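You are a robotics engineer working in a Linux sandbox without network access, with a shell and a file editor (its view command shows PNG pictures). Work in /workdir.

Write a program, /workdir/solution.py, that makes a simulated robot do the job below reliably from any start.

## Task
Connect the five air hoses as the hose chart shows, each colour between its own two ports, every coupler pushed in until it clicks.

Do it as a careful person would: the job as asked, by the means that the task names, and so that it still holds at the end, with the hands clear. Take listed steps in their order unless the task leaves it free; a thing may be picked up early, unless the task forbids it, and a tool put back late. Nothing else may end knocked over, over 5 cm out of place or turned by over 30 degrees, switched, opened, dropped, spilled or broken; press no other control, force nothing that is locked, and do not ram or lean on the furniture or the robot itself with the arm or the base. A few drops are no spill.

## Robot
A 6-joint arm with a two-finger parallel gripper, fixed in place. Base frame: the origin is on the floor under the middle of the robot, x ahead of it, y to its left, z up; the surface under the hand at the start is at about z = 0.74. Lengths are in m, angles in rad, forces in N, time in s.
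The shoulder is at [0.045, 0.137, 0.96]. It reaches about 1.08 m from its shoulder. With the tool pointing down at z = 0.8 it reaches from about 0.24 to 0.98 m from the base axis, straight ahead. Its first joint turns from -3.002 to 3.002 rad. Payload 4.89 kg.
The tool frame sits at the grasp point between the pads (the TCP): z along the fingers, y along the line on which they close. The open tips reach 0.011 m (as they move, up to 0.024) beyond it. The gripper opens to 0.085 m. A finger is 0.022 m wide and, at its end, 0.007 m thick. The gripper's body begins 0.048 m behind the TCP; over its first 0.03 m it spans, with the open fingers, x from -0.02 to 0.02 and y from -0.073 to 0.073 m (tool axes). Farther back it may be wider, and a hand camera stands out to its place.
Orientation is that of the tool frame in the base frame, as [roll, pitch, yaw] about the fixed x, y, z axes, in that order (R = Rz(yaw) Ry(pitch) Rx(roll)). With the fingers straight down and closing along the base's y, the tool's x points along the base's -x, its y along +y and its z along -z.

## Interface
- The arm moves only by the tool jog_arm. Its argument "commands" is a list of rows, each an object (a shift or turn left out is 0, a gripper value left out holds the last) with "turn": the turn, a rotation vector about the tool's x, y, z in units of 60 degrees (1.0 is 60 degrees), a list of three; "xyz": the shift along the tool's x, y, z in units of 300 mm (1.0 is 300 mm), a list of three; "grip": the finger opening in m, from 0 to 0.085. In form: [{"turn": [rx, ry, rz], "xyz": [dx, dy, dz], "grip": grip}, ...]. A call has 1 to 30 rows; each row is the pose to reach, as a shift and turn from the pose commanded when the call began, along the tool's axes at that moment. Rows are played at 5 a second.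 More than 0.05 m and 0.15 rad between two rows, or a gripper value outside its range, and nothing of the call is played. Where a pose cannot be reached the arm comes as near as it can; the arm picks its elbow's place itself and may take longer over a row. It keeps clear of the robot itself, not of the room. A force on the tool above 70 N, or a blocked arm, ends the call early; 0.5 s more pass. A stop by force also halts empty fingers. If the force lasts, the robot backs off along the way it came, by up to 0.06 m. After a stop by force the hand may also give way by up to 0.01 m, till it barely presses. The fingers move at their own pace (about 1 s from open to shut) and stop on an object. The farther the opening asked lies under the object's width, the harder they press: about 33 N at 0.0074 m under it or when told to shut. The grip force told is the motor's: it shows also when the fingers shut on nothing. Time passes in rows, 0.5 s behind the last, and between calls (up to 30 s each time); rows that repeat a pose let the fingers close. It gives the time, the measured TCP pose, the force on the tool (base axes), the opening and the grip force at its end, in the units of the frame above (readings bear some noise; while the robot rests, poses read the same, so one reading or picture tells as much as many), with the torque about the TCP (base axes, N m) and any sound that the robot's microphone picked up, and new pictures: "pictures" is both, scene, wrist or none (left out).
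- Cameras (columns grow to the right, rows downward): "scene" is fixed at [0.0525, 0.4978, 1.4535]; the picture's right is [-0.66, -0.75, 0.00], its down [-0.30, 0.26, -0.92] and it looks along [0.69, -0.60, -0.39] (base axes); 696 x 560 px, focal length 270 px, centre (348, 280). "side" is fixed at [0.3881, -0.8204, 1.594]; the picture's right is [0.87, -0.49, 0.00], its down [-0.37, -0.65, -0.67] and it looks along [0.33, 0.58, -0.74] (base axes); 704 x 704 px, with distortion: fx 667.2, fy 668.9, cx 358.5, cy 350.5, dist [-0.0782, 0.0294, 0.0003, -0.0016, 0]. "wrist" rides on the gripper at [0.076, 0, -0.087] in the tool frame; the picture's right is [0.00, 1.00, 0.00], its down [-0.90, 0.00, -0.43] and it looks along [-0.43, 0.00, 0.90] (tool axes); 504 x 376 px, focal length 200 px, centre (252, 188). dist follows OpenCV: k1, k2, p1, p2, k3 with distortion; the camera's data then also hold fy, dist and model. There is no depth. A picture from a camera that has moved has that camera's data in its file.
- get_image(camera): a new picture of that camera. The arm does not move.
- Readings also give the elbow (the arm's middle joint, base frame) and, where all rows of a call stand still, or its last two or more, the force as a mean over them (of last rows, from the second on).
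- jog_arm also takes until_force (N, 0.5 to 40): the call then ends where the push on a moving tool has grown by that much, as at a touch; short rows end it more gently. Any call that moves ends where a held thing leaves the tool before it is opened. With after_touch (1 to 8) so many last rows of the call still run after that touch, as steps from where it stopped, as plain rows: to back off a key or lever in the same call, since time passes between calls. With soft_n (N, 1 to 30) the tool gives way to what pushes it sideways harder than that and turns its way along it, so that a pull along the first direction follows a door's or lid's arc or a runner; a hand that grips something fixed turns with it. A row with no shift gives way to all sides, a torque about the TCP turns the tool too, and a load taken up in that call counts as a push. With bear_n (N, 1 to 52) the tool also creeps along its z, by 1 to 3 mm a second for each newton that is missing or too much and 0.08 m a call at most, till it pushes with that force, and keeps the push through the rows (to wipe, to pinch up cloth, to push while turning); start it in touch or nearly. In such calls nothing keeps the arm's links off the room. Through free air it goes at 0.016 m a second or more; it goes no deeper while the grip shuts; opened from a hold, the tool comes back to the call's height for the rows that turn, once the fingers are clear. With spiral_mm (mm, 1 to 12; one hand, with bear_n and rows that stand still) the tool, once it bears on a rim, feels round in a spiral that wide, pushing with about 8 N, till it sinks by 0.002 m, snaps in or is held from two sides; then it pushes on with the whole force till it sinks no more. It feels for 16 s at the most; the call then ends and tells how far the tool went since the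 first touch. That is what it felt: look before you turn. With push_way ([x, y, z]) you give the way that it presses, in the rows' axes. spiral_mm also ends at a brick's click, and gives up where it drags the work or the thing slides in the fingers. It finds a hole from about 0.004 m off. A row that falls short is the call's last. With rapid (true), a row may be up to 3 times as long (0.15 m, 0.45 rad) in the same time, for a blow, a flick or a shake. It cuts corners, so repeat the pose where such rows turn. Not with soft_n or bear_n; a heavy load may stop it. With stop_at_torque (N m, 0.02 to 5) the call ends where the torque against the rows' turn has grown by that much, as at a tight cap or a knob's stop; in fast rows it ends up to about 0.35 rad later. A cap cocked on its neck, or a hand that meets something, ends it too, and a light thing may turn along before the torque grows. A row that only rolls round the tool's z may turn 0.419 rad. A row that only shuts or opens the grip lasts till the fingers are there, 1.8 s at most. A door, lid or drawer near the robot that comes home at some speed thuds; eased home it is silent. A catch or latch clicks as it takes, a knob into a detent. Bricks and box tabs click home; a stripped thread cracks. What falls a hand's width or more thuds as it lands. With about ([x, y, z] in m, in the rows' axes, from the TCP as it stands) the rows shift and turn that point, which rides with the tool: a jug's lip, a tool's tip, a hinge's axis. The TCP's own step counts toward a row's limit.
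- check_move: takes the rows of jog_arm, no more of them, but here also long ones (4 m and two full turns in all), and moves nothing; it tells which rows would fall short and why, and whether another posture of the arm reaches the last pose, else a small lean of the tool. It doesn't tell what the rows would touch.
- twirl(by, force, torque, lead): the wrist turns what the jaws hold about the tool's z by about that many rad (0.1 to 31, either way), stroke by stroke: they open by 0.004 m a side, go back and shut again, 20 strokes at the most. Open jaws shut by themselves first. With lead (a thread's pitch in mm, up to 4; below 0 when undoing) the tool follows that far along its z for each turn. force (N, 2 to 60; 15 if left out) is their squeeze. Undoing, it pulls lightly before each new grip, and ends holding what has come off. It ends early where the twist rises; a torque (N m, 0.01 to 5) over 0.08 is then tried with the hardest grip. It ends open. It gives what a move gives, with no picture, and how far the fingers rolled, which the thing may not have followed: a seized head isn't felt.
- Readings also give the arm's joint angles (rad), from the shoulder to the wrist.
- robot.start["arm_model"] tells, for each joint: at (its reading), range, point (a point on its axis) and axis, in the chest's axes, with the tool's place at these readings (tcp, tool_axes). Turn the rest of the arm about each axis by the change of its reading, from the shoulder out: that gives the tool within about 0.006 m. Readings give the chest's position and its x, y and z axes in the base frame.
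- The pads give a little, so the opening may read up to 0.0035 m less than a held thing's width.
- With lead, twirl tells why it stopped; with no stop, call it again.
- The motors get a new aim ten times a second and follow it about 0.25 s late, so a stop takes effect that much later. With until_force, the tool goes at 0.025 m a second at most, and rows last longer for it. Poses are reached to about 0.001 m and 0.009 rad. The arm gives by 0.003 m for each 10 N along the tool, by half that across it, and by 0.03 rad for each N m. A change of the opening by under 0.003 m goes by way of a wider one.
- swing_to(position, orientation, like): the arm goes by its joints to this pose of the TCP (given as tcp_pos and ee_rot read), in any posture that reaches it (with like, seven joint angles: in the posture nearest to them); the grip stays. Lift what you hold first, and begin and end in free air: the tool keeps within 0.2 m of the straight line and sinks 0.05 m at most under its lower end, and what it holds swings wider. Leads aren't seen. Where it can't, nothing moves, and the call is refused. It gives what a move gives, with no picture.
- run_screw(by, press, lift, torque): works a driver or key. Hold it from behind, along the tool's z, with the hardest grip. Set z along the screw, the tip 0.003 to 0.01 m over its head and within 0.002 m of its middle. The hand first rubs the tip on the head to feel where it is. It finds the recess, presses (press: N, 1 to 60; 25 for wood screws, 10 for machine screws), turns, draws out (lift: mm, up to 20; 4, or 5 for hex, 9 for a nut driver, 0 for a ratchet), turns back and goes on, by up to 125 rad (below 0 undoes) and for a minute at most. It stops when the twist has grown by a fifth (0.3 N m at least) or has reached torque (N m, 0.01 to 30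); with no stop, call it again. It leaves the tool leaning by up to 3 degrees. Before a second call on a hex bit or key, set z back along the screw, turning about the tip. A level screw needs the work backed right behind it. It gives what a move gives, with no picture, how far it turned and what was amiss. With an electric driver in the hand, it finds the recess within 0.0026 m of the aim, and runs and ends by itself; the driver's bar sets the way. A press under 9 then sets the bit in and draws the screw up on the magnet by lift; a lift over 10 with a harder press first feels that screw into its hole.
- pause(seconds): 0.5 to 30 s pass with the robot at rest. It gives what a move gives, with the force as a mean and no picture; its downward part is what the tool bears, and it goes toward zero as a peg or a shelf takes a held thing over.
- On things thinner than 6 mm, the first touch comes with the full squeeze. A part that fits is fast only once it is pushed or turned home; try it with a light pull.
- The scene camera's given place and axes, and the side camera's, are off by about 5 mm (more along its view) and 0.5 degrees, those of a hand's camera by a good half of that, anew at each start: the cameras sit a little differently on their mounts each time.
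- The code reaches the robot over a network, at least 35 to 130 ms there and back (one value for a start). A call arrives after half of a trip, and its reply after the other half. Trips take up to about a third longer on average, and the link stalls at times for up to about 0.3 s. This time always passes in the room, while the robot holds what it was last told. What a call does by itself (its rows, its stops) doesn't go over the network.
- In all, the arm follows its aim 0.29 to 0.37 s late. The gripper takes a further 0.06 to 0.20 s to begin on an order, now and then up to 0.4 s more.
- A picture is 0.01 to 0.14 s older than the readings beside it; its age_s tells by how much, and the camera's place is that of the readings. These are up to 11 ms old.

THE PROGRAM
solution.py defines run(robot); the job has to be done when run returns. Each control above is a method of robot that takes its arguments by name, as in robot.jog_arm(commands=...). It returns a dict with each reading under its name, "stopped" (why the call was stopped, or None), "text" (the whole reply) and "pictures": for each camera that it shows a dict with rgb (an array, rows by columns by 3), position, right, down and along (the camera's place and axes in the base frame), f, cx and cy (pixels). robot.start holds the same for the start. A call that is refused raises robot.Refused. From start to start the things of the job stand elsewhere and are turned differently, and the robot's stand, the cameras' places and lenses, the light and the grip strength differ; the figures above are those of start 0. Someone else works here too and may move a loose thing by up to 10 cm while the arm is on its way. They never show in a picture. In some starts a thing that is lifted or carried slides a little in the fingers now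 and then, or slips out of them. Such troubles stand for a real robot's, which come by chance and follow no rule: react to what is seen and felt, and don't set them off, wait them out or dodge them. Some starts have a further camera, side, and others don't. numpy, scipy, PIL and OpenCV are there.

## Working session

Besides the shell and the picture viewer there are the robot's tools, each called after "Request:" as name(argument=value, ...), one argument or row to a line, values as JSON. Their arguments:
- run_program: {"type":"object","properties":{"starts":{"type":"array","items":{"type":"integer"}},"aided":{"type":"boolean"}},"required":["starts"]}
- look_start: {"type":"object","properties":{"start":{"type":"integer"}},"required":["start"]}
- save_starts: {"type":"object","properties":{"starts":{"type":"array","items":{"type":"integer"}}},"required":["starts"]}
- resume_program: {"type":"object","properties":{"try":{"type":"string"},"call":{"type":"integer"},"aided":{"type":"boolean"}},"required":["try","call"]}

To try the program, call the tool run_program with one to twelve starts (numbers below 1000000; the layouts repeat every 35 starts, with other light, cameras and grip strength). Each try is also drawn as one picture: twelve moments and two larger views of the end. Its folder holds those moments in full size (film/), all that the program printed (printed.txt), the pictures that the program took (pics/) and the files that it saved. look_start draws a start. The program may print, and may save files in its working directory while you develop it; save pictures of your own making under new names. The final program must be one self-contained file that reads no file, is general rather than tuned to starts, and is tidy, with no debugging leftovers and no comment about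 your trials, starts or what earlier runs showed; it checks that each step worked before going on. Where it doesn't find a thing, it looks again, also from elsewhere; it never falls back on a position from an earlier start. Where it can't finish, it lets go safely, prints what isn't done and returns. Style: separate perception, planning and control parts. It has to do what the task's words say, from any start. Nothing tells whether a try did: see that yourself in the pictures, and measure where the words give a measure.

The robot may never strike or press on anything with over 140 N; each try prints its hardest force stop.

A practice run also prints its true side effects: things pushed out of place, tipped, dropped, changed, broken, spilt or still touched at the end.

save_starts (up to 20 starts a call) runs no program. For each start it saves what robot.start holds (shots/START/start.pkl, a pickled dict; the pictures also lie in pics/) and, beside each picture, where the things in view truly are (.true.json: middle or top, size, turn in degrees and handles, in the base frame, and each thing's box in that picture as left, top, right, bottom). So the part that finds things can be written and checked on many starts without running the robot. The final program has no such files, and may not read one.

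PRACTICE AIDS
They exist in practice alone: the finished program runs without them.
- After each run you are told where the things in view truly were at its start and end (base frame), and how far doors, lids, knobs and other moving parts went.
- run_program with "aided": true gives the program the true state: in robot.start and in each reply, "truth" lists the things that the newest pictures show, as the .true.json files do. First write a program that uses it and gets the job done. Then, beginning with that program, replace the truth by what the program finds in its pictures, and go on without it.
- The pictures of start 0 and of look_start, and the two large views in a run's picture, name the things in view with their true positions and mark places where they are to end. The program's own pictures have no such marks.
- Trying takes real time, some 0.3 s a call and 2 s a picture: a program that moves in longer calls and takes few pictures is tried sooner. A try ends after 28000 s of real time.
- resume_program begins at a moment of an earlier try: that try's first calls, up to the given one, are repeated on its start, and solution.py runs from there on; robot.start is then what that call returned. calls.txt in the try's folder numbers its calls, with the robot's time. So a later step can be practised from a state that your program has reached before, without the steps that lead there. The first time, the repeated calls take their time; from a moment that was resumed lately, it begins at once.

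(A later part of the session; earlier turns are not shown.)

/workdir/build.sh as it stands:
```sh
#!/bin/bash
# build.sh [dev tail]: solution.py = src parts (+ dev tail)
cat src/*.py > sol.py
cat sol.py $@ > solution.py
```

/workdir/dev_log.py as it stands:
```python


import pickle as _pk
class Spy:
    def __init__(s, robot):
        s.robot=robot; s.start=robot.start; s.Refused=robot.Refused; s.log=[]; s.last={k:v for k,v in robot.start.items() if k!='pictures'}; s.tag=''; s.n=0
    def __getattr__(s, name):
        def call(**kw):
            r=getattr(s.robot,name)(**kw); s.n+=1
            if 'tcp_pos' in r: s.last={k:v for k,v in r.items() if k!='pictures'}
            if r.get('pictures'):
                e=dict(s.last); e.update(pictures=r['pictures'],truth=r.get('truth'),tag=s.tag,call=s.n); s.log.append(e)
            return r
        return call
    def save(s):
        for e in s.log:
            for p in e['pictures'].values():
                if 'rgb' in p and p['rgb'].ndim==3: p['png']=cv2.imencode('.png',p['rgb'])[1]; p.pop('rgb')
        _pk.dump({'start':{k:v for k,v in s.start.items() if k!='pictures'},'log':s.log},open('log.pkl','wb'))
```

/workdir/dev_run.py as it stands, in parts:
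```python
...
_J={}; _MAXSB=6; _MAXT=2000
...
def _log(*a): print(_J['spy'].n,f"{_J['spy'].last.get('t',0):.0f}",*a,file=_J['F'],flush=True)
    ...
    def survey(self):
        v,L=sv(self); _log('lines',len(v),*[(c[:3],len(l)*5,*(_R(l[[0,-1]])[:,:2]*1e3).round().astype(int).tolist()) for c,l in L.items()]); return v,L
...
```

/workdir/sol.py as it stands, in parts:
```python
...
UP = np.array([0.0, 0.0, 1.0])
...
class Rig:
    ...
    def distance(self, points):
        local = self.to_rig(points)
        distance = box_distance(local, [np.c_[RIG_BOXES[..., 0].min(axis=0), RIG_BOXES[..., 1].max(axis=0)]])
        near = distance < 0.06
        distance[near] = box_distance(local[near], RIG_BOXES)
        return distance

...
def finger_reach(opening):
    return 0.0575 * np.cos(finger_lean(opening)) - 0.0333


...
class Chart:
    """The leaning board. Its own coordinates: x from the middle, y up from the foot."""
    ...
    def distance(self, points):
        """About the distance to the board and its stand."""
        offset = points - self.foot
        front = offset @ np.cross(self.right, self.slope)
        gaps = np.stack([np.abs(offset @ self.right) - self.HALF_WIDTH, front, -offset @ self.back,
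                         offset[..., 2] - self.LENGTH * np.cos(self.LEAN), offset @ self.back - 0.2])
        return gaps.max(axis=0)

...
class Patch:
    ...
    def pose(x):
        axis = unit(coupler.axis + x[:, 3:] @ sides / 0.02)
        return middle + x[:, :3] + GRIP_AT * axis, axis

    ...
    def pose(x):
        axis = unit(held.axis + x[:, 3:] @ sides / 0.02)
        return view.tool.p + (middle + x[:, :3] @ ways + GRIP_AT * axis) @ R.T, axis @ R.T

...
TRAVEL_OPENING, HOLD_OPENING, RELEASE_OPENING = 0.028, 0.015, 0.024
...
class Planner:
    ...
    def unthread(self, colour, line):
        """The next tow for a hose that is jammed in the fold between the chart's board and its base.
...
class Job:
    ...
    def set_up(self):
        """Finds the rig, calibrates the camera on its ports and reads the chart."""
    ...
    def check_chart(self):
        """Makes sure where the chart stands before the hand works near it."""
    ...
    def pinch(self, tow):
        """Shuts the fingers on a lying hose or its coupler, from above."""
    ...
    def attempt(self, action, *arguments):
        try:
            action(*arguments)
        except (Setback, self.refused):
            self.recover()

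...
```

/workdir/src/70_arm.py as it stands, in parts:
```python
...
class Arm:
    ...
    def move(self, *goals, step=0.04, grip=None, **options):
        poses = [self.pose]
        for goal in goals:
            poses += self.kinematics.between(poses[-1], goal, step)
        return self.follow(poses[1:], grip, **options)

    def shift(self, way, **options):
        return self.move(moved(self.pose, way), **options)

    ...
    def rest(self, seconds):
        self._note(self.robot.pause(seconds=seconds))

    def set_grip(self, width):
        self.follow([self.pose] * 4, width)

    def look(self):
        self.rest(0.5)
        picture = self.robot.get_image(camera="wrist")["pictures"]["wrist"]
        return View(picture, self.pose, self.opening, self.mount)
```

```bash
cd /workdir; cat src/10_head.py src/15_hand.py src/50_kin.py src/53_scene.py src/70_arm.py
```

```text
"""Connect five air hoses to the ports that the hose chart names.

A coupler is gripped at a slant, so that the hand can stand it upright and push it into its
port from the side of the row. Everything is located with the wrist camera.
"""
from collections import Counter, namedtuple
from functools import cached_property, lru_cache
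from itertools import product
from operator import attrgetter

import cv2
import numpy as np
from scipy import ndimage
from scipy.optimize import least_squares, minimize
from scipy.sparse import csgraph
from scipy.spatial import cKDTree
from scipy.spatial.transform import Rotation

# ======================================================================================
# The parts (lengths in m)
# ======================================================================================

COLOURS = ("blue", "red", "yellow", "green", "black")
PORT_NAMES = ("KICKER A", "KICKER B", "AIR R", "VALVE P", "VALVE 1", "VALVE 2", "VALVE 3",
              "VALVE 4", "LIFT A", "LIFT B")
HOSE_LENGTH = {"blue": 0.26, "red": 0.37, "yellow": 0.54, "green": 0.32, "black": 0.35}
HOSE_RADIUS = 0.0025
NOMINAL_TABLE = 0.74

# The rig's own frame: u along the row from port KICKER A, v across it to the chart, w up.
PORT_HEIGHT = 0.0564
PORTS = np.array([(u, -0.0009 * (u == 0.220), PORT_HEIGHT) for u in
                  (0.0, 0.110, 0.220, 0.288, 0.324, 0.360, 0.396, 0.432, 0.505, 0.615)])
TABLE_TOP = np.array([(-0.36, 1.01), (-0.255, 0.51), (-0.01, 0.0)])
ROW = np.array([(-0.014, 0.629), (-0.028, 0.015), (0.0, 0.048)])
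KNOB_TOP = np.array([0.171, -0.001, 0.072])
RIG_BOXES = 1e-3 * np.array([
    (-14, 124, -28, 15, 0, 48), (-18, 128, -39, 27, 0, 4), (-48, -14, -14, 2, 17, 35),
    (25, 85, -37, -28, 0, 20), (491, 629, -28, 15, 0, 48), (487, 633, -39, 27, 0, 4),
    (629, 663, -14, 2, 17, 35), (530, 590, -37, -28, 0, 20), (145, 238, -30, 15, 0, 48),
    (155, 187, -17, 15, 48, 73), (154, 188, -42, -30, 8, 42), (271, 449, -32, 15, 0, 48),
    (273, 447, 15, 42, 0, 44), (261, 459, -34, 42, 0, 15),
] + [(u - 7, u + 7, -7, 7, 48, 56) for u in 1e3 * PORTS[:, 0]]).reshape(-1, 3, 2)

# A coupler, measured back from the tip of its nipple.
NIPPLE_END, BODY_FLAT_END, BODY_END, NUT_END = 0.011, 0.0355, 0.039, 0.0445
NIPPLE_RADIUS, BODY_RADIUS, NUT_RADIUS = 0.0033, 0.0075, 0.0043
GRIP_AT = 0.025
SEATED_DEPTH = 0.011

UP = np.array([0.0, 0.0, 1.0])
FINGERS_DOWN = np.diag([-1.0, 1.0, -1.0])

Pose = namedtuple("Pose", "p R")
Coupler = namedtuple("Coupler", "colour tip axis score")


def unit(v):
    return v / (np.linalg.norm(v, axis=-1, keepdims=True) + 1e-12)


def turn(vector):
    return Rotation.from_rotvec(vector).as_matrix()


def turn_vector(matrix):
    return Rotation.from_matrix(matrix).as_rotvec()


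def across(axis, hint=UP):
    """The unit vector at right angles to the axis that is nearest to the hint."""
    side = hint - axis * (axis @ hint)
    return unit(side if np.linalg.norm(side) > 1e-3 else np.cross(axis, [0.0, 1.0, 0.1]))


def behind_tip(coupler, distance):
    return coupler.tip - np.multiply.outer(distance, coupler.axis)


def apart(one, other):
    return np.linalg.norm(behind_tip(one, GRIP_AT) - behind_tip(other, GRIP_AT))


def in_tool(pose, coupler):
    return coupler._replace(tip=pose.R.T @ (coupler.tip - pose.p), axis=pose.R.T @ coupler.axis)


def in_base(pose, held):
    return held._replace(tip=pose.p + pose.R @ held.tip, axis=pose.R @ held.axis)


def moved(pose, way):
    return Pose(pose.p + way, pose.R)


def box_distance(points, boxes):
    """Signed distance from points to the nearest of some axis-aligned boxes."""
    nearest = np.full(points.shape[:-1], np.inf)
    for box in boxes:
        gap = np.maximum(box[:, 0] - points, points - box[:, 1])
        outside = np.linalg.norm(np.maximum(gap, 0), axis=-1)
        nearest = np.minimum(nearest, outside + np.minimum(gap.max(axis=-1), 0))
    return nearest


class Rig:
    """Where the row of cylinders and valves stands."""

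    def __init__(self, origin, yaw):
        self.origin, self.yaw = np.array(origin, float), yaw
        self.axes = turn(UP * yaw)
        self.along, self.back = self.axes[:, 0], self.axes[:, 1]
        self.table = self.origin[2]
        self.ports = self.to_base(PORTS)

    def to_base(self, points):
        return self.origin + np.asarray(points) @ self.axes.T

    def to_rig(self, points):
        return (points - self.origin) @ self.axes

    def distance(self, points):
        local = self.to_rig(points)
        distance = box_distance(local, [np.c_[RIG_BOXES[..., 0].min(axis=0), RIG_BOXES[..., 1].max(axis=0)]])
        near = distance < 0.06
        distance[near] = box_distance(local[near], RIG_BOXES)
        return distance

    def first_hit(self, eye, rays, boxes=RIG_BOXES):
        """How many of its lengths each ray runs before it meets the rig."""
        start, rays = self.to_rig(eye), (rays @ self.axes + 1e-9).astype(np.float32)
        nearest = np.full(rays.shape[:-1], np.inf, np.float32)
        for box in boxes:
            a, b = (box[:, 0] - start).astype(np.float32) / rays, (box[:, 1] - start).astype(np.float32) / rays
            enter, leave = np.minimum(a, b).max(axis=-1), np.maximum(a, b).min(axis=-1)
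            nearest = np.where((enter < leave) & (enter > 0), np.minimum(nearest, enter), nearest)
        return nearest


def finger_lean(opening):
    return np.arcsin((opening / 2 - 0.0057) / 0.0575)


def finger_reach(opening):
    return 0.0575 * np.cos(finger_lean(opening)) - 0.0333


@lru_cache(None)
def hand_balls(opening):
    """The gripper and its camera as balls (x, y, z, radius) in the tool frame."""
    half, tip, fold = opening / 2, finger_reach(opening), 0.7 - finger_lean(opening)
    knuckle, heel = (half + 0.0075, tip - 0.0445), (half + 0.0275, tip - 0.049)
    elbow = (0.0326 + 0.0317 * np.cos(fold - 0.117), -0.0835 + 0.0317 * np.sin(fold - 0.117))
    finger = [(x, y, tip - z, 0) for x in (-0.011, -0.004, 0.004, 0.011) for y in (half, half + 0.0077)
              for z in (0, 0.005, 0.011, 0.018, 0.027, 0.037)]
    for start, end, width in (((half + 0.007, tip - 0.024), heel, 0.005), (heel, elbow, 0.0075),
                              (knuckle, (0.0132, -0.0775), 0.0135), (elbow, (0.0306, -0.0835), 0.006)):
        finger += [(x, y, z, 0.006) for y, z in np.linspace(start, end, 6) for x in (-width, width)]
    body = [(x, y, -0.078, 0.02) for x in (-0.012, 0.012) for y in (-0.018, 0, 0.018)]
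    body += [(0, 0, -z, 0.04) for z in (0.11, 0.14, 0.17, 0.2)]
    body += [(0.081, 0, -0.098, 0.018), (0.062, 0, -0.108, 0.008), (0.047, 0, -0.117, 0.008),
             (-0.043, 0, -0.09, 0.02), (-0.043, 0, -0.112, 0.02)]
    return np.concatenate([finger, np.array(finger) * [1, -1, 1, 1], body])


# ======================================================================================
# Planning
# ======================================================================================

STAND = np.array([(0.133, 0.2, 0.8), (0.133, 0.0, 0.88)])  # upper front corners of the robot's base and column


class Kinematics:
    """The arm's posture (elbow up, wrist outward) for a pose of the tool."""

    def __init__(self, start):
        model = start["arm_model"]
        points, axes = np.array(model["point"]), np.array(model["axis"])

        def in_plane(v):
            return np.linalg.norm(v - axes[1] * (v @ axes[1]))

        self.shoulder = np.array(start["chest position"]) + points[0]
        self.upper_arm, self.forearm = in_plane(points[3] - points[1]), in_plane(points[4] - points[3])
        self.offset = (points[5] - points[0]) @ axes[1]
        self.wrist = abs((points[6] - points[5]) @ axes[5])
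        self.hand = (np.array(model["tcp"]) - points[5]) @ axes[6]
        self.fold_limit, self.spin_limit = model["range"][4][1] - 0.05, model["range"][6][1] - 0.08

    def angles(self, pose):
        """The arm's heading and the hand's pitch, side lean and spin."""
        x, y, _ = pose.p - self.hand * pose.R[:, 2] - self.shoulder
        heading = np.arctan2(y, x) - np.arcsin(min(1.0, self.offset / np.hypot(x, y)))
        m = turn(-UP * heading) @ pose.R @ FINGERS_DOWN
        return np.array([heading, np.arctan2(m[0, 2], m[2, 2]), -np.arcsin(np.clip(m[1, 2], -1, 1)),
                         np.arctan2(m[1, 0], m[1, 1])])

    def posture(self, pose):
        """The elbow, the forearm's end, the wrist's bend and its centre; and about how far the nearest limit is."""
        heading, pitch, lean, spin = self.angles(pose)
        ahead, left, _ = turn(UP * heading).T
        centre = pose.p - self.hand * pose.R[:, 2]
        bend = centre + self.wrist * unit(np.cross(left, pose.R[:, 2]))
        end = bend - self.offset * left
        span = np.linalg.norm(end - self.shoulder)
        way = (end - self.shoulder) / span
        along = (span ** 2 + self.upper_arm ** 2 - self.forearm ** 2) / (2 * span)
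        elbow = self.shoulder + way * along + np.cross(way, left) * np.sqrt(max(self.upper_arm ** 2 - along ** 2, 0))
        fold = np.pi + np.arctan2((elbow - end) @ ahead, (elbow - end)[2]) - pitch
        spare_turn = min(self.spin_limit - abs(spin), self.fold_limit - fold, lean + 0.97, 1.1 - lean, 1.0 - pitch)
        off_stand = np.linalg.norm(np.maximum(np.abs(end) - STAND, 0), axis=1).min() - 0.097
        off_shoulder = min(span - 0.165, centre[0] - self.shoulder[0] - 0.19)
        stretch = self.upper_arm + self.forearm - 0.012 - span
        return (elbow, end, bend, centre), min(0.2 * spare_turn, off_stand, off_shoulder, stretch)

    def slack(self, pose):
        return self.posture(pose)[1]

    def reaches(self, pose):
        return self.slack(pose) > 0

    def along(self, waypoints, step=0.02):
        return [pose for first, last in zip(waypoints, waypoints[1:]) for pose in self.between(first, last, step)]

    def between(self, start, goal, step=0.04, turn_step=0.13):
        """Poses from start (left out) to goal that turn the wrist within its limits."""
        first, last = self.angles(start), self.angles(goal)
        count = max(1, int(np.ceil(np.linalg.norm(goal.p - start.p) / step)))
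        while True:
            shares = np.linspace(0, 1, count + 1)[:, None]
            angles = first + (last - first) * shares
            turns = Rotation.from_euler("Z", angles[:, :1]) * Rotation.from_euler("YXZ", angles[:, 1:])
            largest = (turns[:-1].inv() * turns[1:]).magnitude().max()
            if largest <= turn_step:
                break
            count = max(count + 1, int(count * largest / turn_step))
        places = start.p + (goal.p - start.p) * shares
        return [Pose(p, R @ FINGERS_DOWN) for p, R in zip(places[1:], turns.as_matrix()[1:])]


def aim_camera(camera_in_tool, eye, target, heading=0.0, lift=0.3):
    """The tool pose that puts the camera at eye, with the target above the fingers in the picture."""
    level = turn(UP * heading) @ FINGERS_DOWN @ camera_in_tool.R
    sight, wanted = level @ np.array([0, -np.sin(lift), np.cos(lift)]), unit(target - eye)
    swing = unit(np.cross(sight, wanted)) * np.arccos(np.clip(sight @ wanted, -1, 1))
    R = turn(swing) @ level @ camera_in_tool.R.T
    return Pose(eye - R @ camera_in_tool.p, R)


class Scene:
    """What is known of the table: the solid things, the hoses and which ports are taken."""

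    def __init__(self, rig, chart, wiring):
        self.rig, self.chart, self.wiring = rig, chart, wiring
        self.seated, self.clouds = set(), {colour: np.zeros((0, 3)) for colour in COLOURS}
        self.tried, self.caught = {colour: [] for colour in COLOURS}, set()

    def times_tried(self, colour, place):
        """How often the hose has been gripped or laid down at that place before."""
        return sum(np.linalg.norm(place - other) < 0.02 for other in self.tried[colour])

    def ends_in(self, colour):
        return [port for port in self.wiring[colour] if port in self.seated]

    def ends_out(self, colour):
        return [port for port in self.wiring[colour] if port not in self.seated]

    def seated_coupler(self, colour, port, lift=0.0):
        return Coupler(colour, self.rig.ports[port] + (lift - SEATED_DEPTH) * UP, -UP, 1.0)

    def nut(self, port):
        return self.rig.ports[port] + (NUT_END - SEATED_DEPTH) * UP

    def is_behind_row(self, points):
        return np.median(self.rig.to_rig(points)[..., 1]) > -0.02

    def is_far_in(self, points):
        """Whether the points lie behind the row, with none out past its end."""
        return self.is_behind_row(points) and self.rig.to_rig(points)[..., 0].min() > -0.12

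    def note_line(self, colour, line, points):
        """A hose that runs in under a corner of the chart counts as caught until it is seen clear of it."""
        self.clouds[colour] = np.r_[points, line]
        if self.chart.distance(line).min() > 0.008:
            self.caught.discard(colour)
        elif ((line - self.chart.foot) @ self.chart.back).max() > 0.012:
            self.caught.add(colour)

    def distance(self, points):
        """The distance to the nearest solid thing."""
        posts = [PORTS[port][:, None] + [[-0.008, 0.008], [-0.008, 0.008], [0, 0.033]] for port in self.seated]
        return np.min([self.rig.distance(points), self.chart.distance(points),
                       box_distance(self.rig.to_rig(points), posts)], axis=0)

    def wall_distance(self, points):
        """The distance to the room that hoses rising from their ports may take up."""
        walls = [PORTS[port][:, None] + [[-0.015, 0.015], [-0.015, 0.015], [0, 0.08]] for port in self.seated]
        for colour in COLOURS:
            if not self.ends_out(colour):
                (first, last), length = PORTS[list(self.wiring[colour]), 0], HOSE_LENGTH[colour]
                rise = np.sqrt(max(2 * (length / np.pi) ** 2 - (last - first) ** 2 / 4, 0))
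                sway = 0.015 + 0.7 * max(length - 0.4, 0)
                walls.append(np.array([(first - 0.025, last + 0.025), (-sway, sway + 0.06), (0.06, 0.115 + rise)]))
        return np.minimum(box_distance(self.rig.to_rig(points), walls), 1.0)

    def half_arch(self, port, spot):
        """About where a hose runs from its seated end down to a spot on the table."""
        share = np.linspace(0, 1, 80)[:, None]
        rise = 0.07 * np.sin(np.pi * share) * (1 - share / 2)
        return self.nut(port) + (spot - self.nut(port)) * share ** 1.5 + rise * UP

    def hoses(self, without=None):
        """A search tree of the points of all unfinished hoses but one."""
        parts = [self.clouds[colour] for colour in COLOURS if colour != without and self.ends_out(colour)]
        points = np.concatenate([np.full((1, 3), 9.0)] + parts)
        return cKDTree(points[self.rig.distance(points) > 0.008])


# ======================================================================================
# Control
# ======================================================================================

COMPLIANCE = 0.00042


class Arm:
    """Moves the tool along lists of poses and keeps the newest readings."""

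    def __init__(self, robot):
        self.robot, self.kinematics, self.mount = robot, Kinematics(robot.start), Mount()
        self.clicks = 0
        self._note(robot.start)
        given = View(robot.start["pictures"]["wrist"], self.pose, self.opening, self.mount).given
        self.camera_in_tool = Pose(self.pose.R.T @ (given.p - self.pose.p), self.pose.R.T @ given.R)

    def _note(self, reply):
        self.pose = Pose(np.array(reply["tcp_pos"]), Rotation.from_euler("xyz", reply["ee_rot"]).as_matrix())
        self.opening = reply["opening"]
        self.force = np.array(reply.get("mean force", reply["wrist_force"]))
        self.stopped = reply["stopped"] or "out of reach" in reply["text"]
        self.clicks += any(word in str(reply.get("heard", "")) for word in ("snap", "click"))

    def follow(self, poses, grip=None, **options):
        """Plays the poses; False if the arm was stopped on the way or fell short."""
        for first in range(0, len(poses), 30):
            p, R = self.pose
            rows = [{"xyz": (R.T @ (pose.p - p) / 0.3).tolist(),
                     "turn": (turn_vector(R.T @ pose.R) / (np.pi / 3)).tolist()}
                    for pose in poses[first:first + 30]]
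            if grip is not None:
                rows = [dict(row, grip=float(grip)) for row in rows]
            self._note(self.robot.jog_arm(commands=rows, **options))
            if self.stopped:
                return False
        return True

    def move(self, *goals, step=0.04, grip=None, **options):
        poses = [self.pose]
        for goal in goals:
            poses += self.kinematics.between(poses[-1], goal, step)
        return self.follow(poses[1:], grip, **options)

    def shift(self, way, **options):
        return self.move(moved(self.pose, way), **options)

    def reach(self, goal):
        """Moves to a pose near by and corrects what is left."""
        for _ in range(3):
            self.move(goal, step=0.012)
            if np.linalg.norm(self.pose.p - goal.p) < 0.0004:
                break

    def ease(self):
        """Gives way to the force on the tool until it hardly presses."""
        for _ in range(3):
            self.rest(0.5)
            if np.linalg.norm(self.force) < 2.0:
                break
            self.shift(self.force * COMPLIANCE)

    def feel_in(self):
        """Bears down and feels round for a hole, then pushes on."""
        self.follow([self.pose] * 3, bear_n=25, spiral_mm=5, push_way=(self.pose.R.T @ -UP).tolist())

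    def is_held_down(self):
        """Whether a light pull meets resistance at once; afterwards it pushes home again."""
        self.ease()
        low = self.pose.p[2]
        for _ in range(4):
            self.shift(0.001 * UP)
            self.rest(0.5)
            if self.force[2] < -2.5:
                break
        holds = self.force[2] < -2.5 and self.pose.p[2] - low < 0.003
        self.shift(-0.008 * UP, step=0.002, until_force=10)
        self.ease()
        return holds

    def rest(self, seconds):
        self._note(self.robot.pause(seconds=seconds))

    def set_grip(self, width):
        self.follow([self.pose] * 4, width)

    def look(self):
        self.rest(0.5)
        picture = self.robot.get_image(camera="wrist")["pictures"]["wrist"]
        return View(picture, self.pose, self.opening, self.mount)
```

```bash
cd /workdir; cat ev.py; cat tr.py; cat cr.py; cat mo.py; cat t28.py; ls runs | tail -5
```

```text
# ev.py RUNDIR... : compact event list
import sys,re
for d in sys.argv[1:]:
    out=[]; sp=0
    for l in open(d+'/log.txt'):
        w=l.split()
        if len(w)<3: continue
        if w[2]=='PLUG': out.append(f"{w[3][:3]}{w[4]}@{w[0]}"); sp=0
        elif w[2]=='TOW': out.append(f"tow{w[3][3:6]}{w[5][-2]}@{w[0]}")
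        elif w[2]=='SETBACK': out.append(f"[{w[0]} {' '.join(w[3:])[-30:]}]")
        elif w[2]=='grip_in_port': out.append(f"GRIP{w[4]}{w[-1][0]}@{w[0]}")
        elif w[2]=='FOLLOW':
            if 'SPIRAL' in l:
                if sp or 'snap' not in l: out.append('sp'+'+-'['snap' not in l])
                sp+=1
            else: out.append('STOP@'+w[0])
        elif w[2]=='is_held_down' and 'False' in l: out.append('LOOSE')
        elif w[2]=='real': out.append(f't={w[1]} real={float(w[3]):.0f}')
        elif 'Error' in l: out.append(l.strip()[:100])
    print(d.split('start')[1],' '.join(out))
# tr.py RUN colour : true coupler middles (rig mm) whenever they change
from dl import *
D=pickle.load(open(sys.argv[1]+'/log.pkl','rb')); o,y,_,_=pickle.load(open(sys.argv[1]+'/cal.pkl','rb')); rig=Rig(o,y)
lo,hi=(int(sys.argv[3]),int(sys.argv[4])) if len(sys.argv)>3 else (0,1e9)
last=None
for e in D['log']:
    T=e.get('truth') or []
    if not lo<=e['call']<=hi: continue
    if sys.argv[2]=='chart': c=[np.r_[rig.to_rig(np.array(t['centre']))*1e3] for t in T if 'chart' in t['name']]; n=1
    else: c=sorted([rig.to_rig(np.array(t['centre']))*1e3 for t in T if t['name']==sys.argv[2]+' coupler'],key=lambda p:p[0]); n=2
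    if len(c)==n:
        c=np.array(c)
        if last is None or np.abs(c-last).max()>1.5: print(e['call'],e['tag'],c.round().astype(int).tolist()); last=c
# cr.py cols RUN:cam:call[,call..] ... -> v/a.png   (nearest picture of that camera at or after the call)
from dl import *
ims=[]; C={}
for a in sys.argv[2:]:
    r,cam,calls=a.split(':'); import glob; r=glob.glob(f'runs/*{r}')[-1] if '_' in r else sorted(glob.glob(f'runs/*_start{r}'))[-1]
    if r not in C: C={r:pickle.load(open(r+'/log.pkl','rb'))}
    for c in calls.split(','):
        e=next((e for e in C[r]['log'] if cam in e['pictures'] and e['call']>=int(c)),None)
        if e is None: continue
        im=cv2.imdecode(e['pictures'][cam]['png'],1)
        if cam=='side': im=np.ascontiguousarray(im[170:546,120:624])
        cv2.putText(im,f"{r.split('start')[1]} {e['call']} {e['tag']}",(5,20),0,.6,(255,0,255),2); ims.append(im)
save('v/a.png',mont(ims,int(sys.argv[1])))
# mo.py RUN call[,call..] : true top-down sketch + mosaic of the survey ending at these calls
from dl import *
import glob
ims=[]
for a in sys.argv[1:]:
    r,calls=a.split(':'); r=glob.glob(f'runs/*{r}')[-1] if '_' in r else sorted(glob.glob(f'runs/*_start{r}'))[-1]
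    D=pickle.load(open(r+'/log.pkl','rb')); o,y,sh,tw=pickle.load(open(r+'/cal.pkl','rb')); rig=Rig(o,y); chart=Chart(*pickle.load(open(r+'/chart.pkl','rb')))
    m=Mount(); m.shift,m.twist=sh,tw
    def V(e):
        p=dict(e['pictures']['wrist']); p['rgb']=cv2.imdecode(p['png'],1); return View(p,Pose(np.array(e['tcp_pos']),Rotation.from_euler('xyz',e['ee_rot']).as_matrix()),e['opening'],m)
    W=[e for e in D['log'] if 'wrist' in e['pictures']]; m.white=table_colour(V(W[0]))
    for c in calls.split(','):
        E=[e for e in W if e['tag']=='survey' and e['call']<=int(c)][-6:]; vs=[V(e) for e in E]
        u,v=np.meshgrid(np.arange(-0.40,0.8,0.002),np.arange(0.42,-0.28,-0.002)); g=rig.to_base(np.stack([u,v,0*u+0.0025],-1)); S=[]
        for w in vs:
            w.mask(rig,chart); px=w.project(g); S.append(np.where(sample(w.plain,px)[...,None]>0.9,sample(w.rgb.astype(np.float32),px),np.nan))
        import warnings; warnings.simplefilter('ignore')
        im=np.nan_to_num(np.nanmedian(S,axis=0)/m.white*190).clip(0,255).astype(np.uint8)
        P=lambda p:(int((p[0]+0.4)/0.002),int((0.42-p[1])/0.002))
        cv2.line(im,*[P(rig.to_rig(chart.foot+s*0.21*chart.right)) for s in(-1,1)],(255,0,255),1)
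        cv2.putText(im,f"{r.split('start')[1]} {E[-1]['call']}",(5,20),0,.6,(255,0,255),2); ims.append(im)
save('v/a.png',mont(ims,2))
# per run: the tows (stub) and, after each, extreme positions of the traced lines' ends
import sys,re,glob,ast
for d in sys.argv[1:]:
    o=[]; last=None
    for l in open(d+'/log.txt'):
        if ' TOW ' in l:
            m=re.search(r'T\((\w+) ([\d.]+) r([\d.]+)',l); o.append(f"|{m[1][:3]}{'c' if m[3]=='0.0075' else 'h'}{m[2]}" if m else '|'+l.split()[3][:6]); last=1
        elif ' lines ' in l and last:
            last=0
            for m in re.finditer(r"\('(\w+)', (\d+), (\[.*?\]), (\[.*?\])\)",l):
                a,b=sorted((eval(m[3]),eval(m[4])))
                if a[0]<-100: o.append(f'{m[1][0]}{a[0]},{a[1]}')
    print(d[-3:],*o)
019_start235
019_start236
019_start237
019_start238
020_start23
```

```bash
cd /workdir; cat dev_e5.py | head -50; cat t32.py; cat src/25_chart.py
```

```text
def patch():
    def exp(job):
        job.set_up(); sc=job.scene; arm=job.arm; spy=_J['spy']; job.survey(); ch=sc.chart; ch0=None
        lines={c:centre_line(sc.clouds[c]) for c in COLOURS}
        col=[c for c in COLOURS if lines[c] is not None and sc.is_caught(lines[c])][0]; L=lines[col]
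        y=(L-ch.foot)@ch.back
        if y[0]>y[-1]: L,y=L[::-1],y[::-1]
        i=np.argmax(y>0); X=L[i]-y[i]*ch.back; out=ch.right*np.sign((X-ch.foot)@ch.right); corner=ch.foot+0.21*out; corner[2]=sc.rig.table
        A=np.array([out,ch.back,UP]); d=(X-corner)@out
        P=lambda x,y,z:corner+np.array([x,y,z])@A
        def note(tag,wrist=False):
            spy.tag=tag; arm.rest(0.5); T=spy.get_image(camera='side')['truth']
            t=[t for t in T if 'chart' in t['name']]
            if wrist or not t: arm.look(); t=t or [t for t in spy.log[-1]['truth'] if 'chart' in t['name']]
            if not t: t=[t for t in spy.get_image(camera='scene')['truth'] if 'chart' in t['name']]
            tip=arm.pose.p+arm.pose.R[:,2]*finger_reach(arm.opening)
            if t:
                c=Chart(np.zeros(3),np.radians(t[0]['yaw'])); o=c.right*np.sign(c.right@out); cn=np.r_[t[0]['centre'][:2],sc.rig.table]-0.0968*c.back+0.21*o
                rel=((tip-cn)@np.array([o,c.back,UP]).T*1e3).round(); cn=((cn-corner)@A.T*1e3).round()[:2]
            _log('X',tag,'tip',t and rel,'corner',t and cn,t and (t[0]['yaw'],t[0]['tilt']),'F',(arm.force@A.T).round(1),'op',arm.opening)
        _log('X',col,'d',round(d,4))
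        _EXP(job,arm,ch,out,d,P,note,L,i,col)
        arm.set_grip(0.02); arm.shift(0.05*UP); job.check_chart(); note('end',True)
    Job.run=exp
from t30 import *
for k in (5,10,15):
    e=O[k]; rig=e['rig']; sc,P=mk(e); col='red' if k==10 else 'black'; L=e['lines'][col]; ch=sc.chart
    out=ch.right*np.sign((L[ch.distance(L).argmin()]-ch.foot)@ch.right); c=ch.foot+.21*out; A=np.array([out,ch.back,UP])
    F=lambda p:(A@(p-c)*1e3).round().astype(int).tolist()
    for sh in (0,.03,.05):
        ch2=Chart(ch.foot-sh*ch.back,ch.yaw); sc.chart=ch2; c=ch2.foot+.21*out; L2=L-sh*ch.back; sc.clouds[col]=np.r_[e['cov'][col],L]-sh*ch.back
        t=time.time(); T=P.unthread(col,L2); print(k,sh,T and (round(T.cost,2),T.radius,F(T.point),(A@T.pose.R[:,2]).round(2),len(T.path),F(T.path[-1].p)),round(time.time()-t))
        L3=max(L2,L2[::-1],key=lambda w:w[0]@out).copy(); xy=(L3-c)@A.T; f=np.argmax(xy[:,1]<0); L3[:f]=L3[f]+np.arange(f,0,-1)[:,None]*.005*unit(out+.08*ch.back)
        sc.clouds[col]=L3; T=P.unthread(col,L3); print('   lever',T and (round(T.cost,2),T.radius,F(T.point),(A@T.pose.R[:,2]).round(2),len(T.path),F(T.path[-1].p)))
class Chart:
    """The leaning board. Its own coordinates: x from the middle, y up from the foot."""

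    LEAN, HALF_WIDTH, LENGTH = np.radians(30), 0.21, 0.305
    LEGEND = 1e-3 * np.array([(-172.3, y) for y in (91.0, 72.5, 54.3, 36.0, 18.0)])
    WIRES = 1e-3 * np.array([(x, 189.0) for x in (-183, -124.2, -73.6, -25, 2, 29.2, 56.5, 83.8, 126.4, 183)])

    def __init__(self, foot, yaw):
        self.foot, self.yaw = foot, yaw
        self.right, self.back, _ = turn(UP * yaw).T
        self.slope = self.back * np.sin(self.LEAN) + UP * np.cos(self.LEAN)

    def to_base(self, places):
        return self.foot + places[..., :1] * self.right + places[..., 1:] * self.slope

    def distance(self, points):
        """About the distance to the board and its stand."""
        offset = points - self.foot
        front = offset @ np.cross(self.right, self.slope)
        gaps = np.stack([np.abs(offset @ self.right) - self.HALF_WIDTH, front, -offset @ self.back,
                         offset[..., 2] - self.LENGTH * np.cos(self.LEAN), offset @ self.back - 0.2])
        return gaps.max(axis=0)

    def first_hit(self, eye, rays):
        """How many of its lengths each ray runs before it meets the board."""
        normal = np.cross(self.right, self.slope)
        run = (self.foot - eye) @ normal / (rays @ normal + 1e-9)
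        offset = eye + rays * run[..., None] - self.foot
        on_board = (np.abs(offset @ self.right) < self.HALF_WIDTH) & (offset[..., 2] > 0)
        return np.where(on_board & (run > 0) & (offset @ self.slope < self.LENGTH), run, np.inf)


def find_chart(view, table):
    """The board's place, from its legend and the ends of its lines, or None."""
    maps = [cv2.GaussianBlur(view.maps[colour], (0, 0), 1.5) for colour in COLOURS]
    lines = -np.log(cv2.GaussianBlur(view.rgb.min(axis=2).astype(np.float32), (0, 0), 0.8) + 20)
    patch = Chart.LEGEND[:, None] + np.array([(-0.013, 0), (0, 0), (0.013, 0)])
    wires = Chart.WIRES[:, None] + np.array([(0, 0), (-0.012, 0), (0.012, 0)])

    def score(chart):
        pixels = view.project(chart.to_base(patch))
        legend = np.mean([sample(image, row).mean() for image, row in zip(maps, pixels)])
        ink = sample(lines, view.project(chart.to_base(wires)))
        return legend + 2 * np.clip(ink[:, 0] - ink[:, 1:].max(axis=1), -0.1, 0.5).mean()

    _, _, stats, middles = cv2.connectedComponentsWithStats((view.maps["blue"] > 0.5).astype(np.uint8))
    charts = []
    for middle in middles[1:][stats[1:, cv2.CC_STAT_AREA] > 15]:
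        for yaw in np.radians(np.arange(-140, -40, 0.7)):
            offset = Chart(UP * 0.002, yaw).to_base(Chart.LEGEND[0])
            charts.append(Chart(view.on_level(middle, table + offset[2]) - offset + UP * 0.002, yaw))
    if not charts:
        return None
    best = max(charts, key=score)

    def nudged(x):
        return Chart(best.foot + [0.002 * x[0], 0.002 * x[1], 0], best.yaw + 0.01 * x[2])

    fit = minimize(lambda x: -score(nudged(x)), np.zeros(3), method="Nelder-Mead",
                   options={"initial_simplex": np.eye(4, 3), "maxfev": 120})
    return nudged(fit.x) if -fit.fun > 0.9 else None


def read_chart(view, chart):
    """For each colour the two ports that its line joins, or None if that isn't clear."""
    def hue(ink):
        return ink / (np.abs(ink).mean(axis=1, keepdims=True) + 1e-6) - 1

    image = view.rgb.astype(np.float32) + 1
    span = np.stack(np.meshgrid(np.linspace(-0.01, 0.01, 21), np.linspace(-0.003, 0.003, 4)), axis=-1)
    strips = sample(image, view.project(chart.to_base(Chart.WIRES[:, None, None] + span)), 1.0).mean(axis=1)
    paper = strips[:, [0, 1, 2, -3, -2, -1]].mean(axis=1)
    lines = hue((1 - strips[:, 5:-5] / paper[:, None]).sum(axis=1))
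    legend = hue(1 - sample(image, view.project(chart.to_base(Chart.LEGEND))) / np.median(paper, axis=0))
    likeness = unit(lines) @ unit(legend).T
    black = np.argsort(np.linalg.norm(lines, axis=1))[:2]
    likeness[:, COLOURS.index("black")] = -1
    likeness[black, COLOURS.index("black")] = 2
    wiring = {colour: tuple(np.flatnonzero(likeness.argmax(axis=1) == i).tolist())
              for i, colour in enumerate(COLOURS)}
    clear = likeness.max(axis=1).min() > 0.8 and all(len(ports) == 2 for ports in wiring.values())
    return wiring if clear else None
```

```bash
cd /workdir; cat > dev_e7.py <<'EOF'
def patch():
    def exp(job):
        job.set_up(); sc=job.scene; arm=job.arm; spy=_J['spy']; _,lines=job.survey(); ch=sc.chart
        _log('X caught',sc.caught)
        col=list(sc.caught)[0]; L=lines[col]
        out=ch.right*np.sign((L[ch.distance(L).argmin()]-ch.foot)@ch.right); corner=ch.foot+0.21*out; corner[2]=sc.rig.table
        A=np.array([out,ch.back,UP])
        def note(tag,wrist=True):
            spy.tag=tag; arm.rest(0.5); T=spy.get_image(camera='side')['truth'] if 'side' in spy.start['pictures'] else []
            t=[t for t in T if 'chart' in t['name']]
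            if wrist or not t: arm.look(); t=t or [t for t in spy.log[-1]['truth'] if 'chart' in t['name']]
            if not t: t=[t for t in spy.get_image(camera='scene')['truth'] if 'chart' in t['name']]
            tip=arm.pose.p+arm.pose.R[:,2]*finger_reach(arm.opening)
            if t:
                c=Chart(np.zeros(3),np.radians(t[0]['yaw'])); o=c.right*np.sign(c.right@out); cn=np.r_[t[0]['centre'][:2],sc.rig.table]-0.0968*c.back+0.21*o
                rel=((tip-cn)@np.array([o,c.back,UP]).T*1e3).round(); cn=((cn-corner)@A.T*1e3).round()[:2]
            _log('X',tag,'tip',t and rel,'corner',t and cn,t and (t[0]['yaw'],t[0]['tilt']),'F',(arm.force@A.T).round(1),'op',arm.opening,'z',(A@arm.pose.R[:,2]).round(2))
        def tow(tow):
            job.pinch(tow); note('pinched')
            for k,p in enumerate(tow.path):
                ok=arm.move(p,step=0.02,until_force=12); note(f'p{k} {ok}')
                if not ok: break
            arm.set_grip(TRAVEL_OPENING); arm.shift(0.05*UP,step=0.02); note('off')
        job.tow=tow
        for k in range(4):
            _log('X line',((lines[col][::6]-corner)@A.T*1e3)[:,:2].round().astype(int).tolist())
            T=job.planner.unthread(col,lines[col]); _log('X plan',T and (len(T.path),T.radius,((T.point-corner)@A.T*1e3).round()))
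            if not T: break
            job.attempt(tow,T); job.check_chart(); _,lines=job.survey(); _log('X caught',sc.caught,((sc.chart.foot+0.21*sc.chart.right*np.sign(sc.chart.right@out)-corner)@A.T*1e3).round())
            if not sc.caught or col not in lines: break
    Job.run=exp
EOF
./build.sh dev_log.py dev_run.py dev_e7.py; python -c "import solution"
```

```text
(no output)
```

Request:
run_program(
  starts=[145,150,155],
  aided=true,
)

```text
start 145: the program ran to its end; ended at 321 s after 256 calls; force stops 0; side effects: none; picture: runs/021_start145/film.png
truly, at the start (base frame, m): blue hose middle [0.626, -0.177, 0.744]; blue coupler middle [0.597, -0.026, 0.747], turned -169.0 degrees; blue coupler middle [0.654, -0.328, 0.747], turned -169.0 degrees; red hose middle [0.821, -0.088, 0.745]; red coupler middle [0.854, 0.117, 0.747], turned 165.0 degrees; red coupler middle [0.785, -0.294, 0.748], turned -101.0 degrees; yellow hose middle [0.803, -0.155, 0.743]; yellow coupler middle [0.809, 0.138, 0.747], turned 175.0 degrees; yellow coupler middle [0.795, -0.449, 0.747], turned 174.0 degrees; green hose middle [0.6, -0.357, 0.744]; green coupler middle [0.549, -0.181, 0.747], turned -164.0 degrees; green coupler middle [0.65, -0.534, 0.747], turned -164.0 degrees; black hose middle [0.932, -0.187, 0.746]; black coupler middle [0.885, 0.005, 0.747], turned 178.0 degrees; black coupler middle [0.992, -0.374, 0.748], turned -76.0 degrees
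truly, at the end (base frame, m): blue hose middle [0.626, -0.177, 0.744]; blue coupler middle [0.597, -0.026, 0.747], turned -169.0 degrees; blue coupler middle [0.654, -0.328, 0.747], turned -169.0 degrees; red hose middle [0.821, -0.088, 0.745]; red coupler middle [0.854, 0.117, 0.747], turned 165.0 degrees; red coupler middle [0.785, -0.294, 0.748], turned -101.0 degrees; yellow hose middle [0.803, -0.155, 0.743]; yellow coupler middle [0.809, 0.138, 0.747], turned 175.0 degrees; yellow coupler middle [0.795, -0.449, 0.747], turned 174.0 degrees; green hose middle [0.6, -0.357, 0.744]; green coupler middle [0.549, -0.181, 0.747], turned -164.0 degrees; green coupler middle [0.65, -0.534, 0.747], turned -164.0 degrees; black hose middle [0.91, -0.201, 0.745]; black coupler middle [0.89, -0.007, 0.748], turned -176.0 degrees; black coupler middle [0.878, -0.382, 0.748], turned -41.0 degrees

start 150: the program ran to its end; ended at 261 s after 187 calls; force stops 0; side effects: none; picture: runs/021_start150/film.png
truly, at the start (base frame, m): blue hose middle [0.679, -0.136, 0.744]; blue coupler middle [0.633, 0.01, 0.747], turned -162.0 degrees; blue coupler middle [0.72, -0.284, 0.747], turned -166.0 degrees; red hose middle [0.943, -0.129, 0.747]; red coupler middle [0.89, 0.072, 0.747], turned -168.0 degrees; red coupler middle [1.038, -0.311, 0.748], turned 37.0 degrees; yellow hose middle [0.928, -0.207, 0.743]; yellow coupler middle [0.987, 0.079, 0.747], turned 166.0 degrees; yellow coupler middle [0.887, -0.497, 0.747], turned 174.0 degrees; green hose middle [0.722, -0.361, 0.744]; green coupler middle [0.737, -0.179, 0.747], turned 178.0 degrees; green coupler middle [0.729, -0.543, 0.747], turned -167.0 degrees; black hose middle [0.849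, -0.247, 0.744]; black coupler middle [0.873, -0.051, 0.747], turned 163.0 degrees; black coupler middle [0.851, -0.445, 0.747], turned -178.0 degrees
truly, at the end (base frame, m): blue hose middle [0.679, -0.136, 0.744]; blue coupler middle [0.633, 0.01, 0.747], turned -162.0 degrees; blue coupler middle [0.72, -0.284, 0.747], turned -166.0 degrees; red hose middle [0.869, -0.1, 0.747]; red coupler middle [1.0, -0.237, 0.749], turned 70.0 degrees; yellow hose middle [0.915, -0.203, 0.743]; yellow coupler middle [0.977, 0.082, 0.747], turned 163.0 degrees; yellow coupler middle [0.887, -0.493, 0.747], turned 177.0 degrees; green hose middle [0.722, -0.361, 0.744]; green coupler middle [0.737, -0.179, 0.747], turned 178.0 degrees; green coupler middle [0.729, -0.543, 0.747], turned -167.0 degrees; black hose middle [0.84, -0.246, 0.744]; black coupler middle [0.823, -0.048, 0.747], turned 11.0 degrees; black coupler middle [0.851, -0.444, 0.747], turned -180.0 degrees

start 155: the program ran to its end; ended at 328 s after 280 calls; force stops 0; side effects: none; picture: runs/021_start155/film.png
truly, at the start (base frame, m): blue hose middle [0.593, -0.229, 0.744]; blue coupler middle [0.618, -0.078, 0.747], turned 171.0 degrees; blue coupler middle [0.566, -0.381, 0.747], turned 171.0 degrees; red hose middle [0.849, -0.133, 0.745]; red coupler middle [0.867, 0.073, 0.747], turned 160.0 degrees; red coupler middle [0.868, -0.339, 0.747], turned -159.0 degrees; yellow hose middle [0.808, -0.328, 0.743]; yellow coupler middle [0.895, -0.049, 0.747], turned 152.0 degrees; yellow coupler middle [0.747, -0.614, 0.747], turned 164.0 degrees; green hose middle [0.635, -0.415, 0.744]; green coupler middle [0.624, -0.232, 0.747], turned -177.0 degrees; green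 coupler middle [0.643, -0.598, 0.747], turned -177.0 degrees; black hose middle [0.899, -0.281, 0.746]; black coupler middle [0.945, -0.089, 0.747], turned -12.0 degrees; black coupler middle [0.846, -0.472, 0.747], turned 165.0 degrees
truly, at the end (base frame, m): blue hose middle [0.593, -0.229, 0.744]; blue coupler middle [0.618, -0.078, 0.747], turned 171.0 degrees; blue coupler middle [0.566, -0.381, 0.747], turned 171.0 degrees; red hose middle [0.787, -0.113, 0.745]; red coupler middle [0.771, 0.091, 0.747], turned 157.0 degrees; red coupler middle [0.846, -0.312, 0.747], turned -145.0 degrees; yellow hose middle [0.787, -0.305, 0.743]; yellow coupler middle [0.773, -0.014, 0.747], turned -177.0 degrees; yellow coupler middle [0.752, -0.595, 0.747], turned 167.0 degrees; green hose middle [0.635, -0.415, 0.744]; green coupler middle [0.624, -0.232, 0.747], turned -177.0 degrees; green coupler middle [0.643, -0.598, 0.747], turned -177.0 degrees; black hose middle [0.803, -0.112, 0.758]; black coupler middle [0.67, -0.061, 0.752], turned 66.0 degrees; black coupler middle [0.876, -0.276, 0.747], turned 11.0 degrees; hose chart middle [1.018, -0.325, 0.873], turned -85.0 degrees
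```

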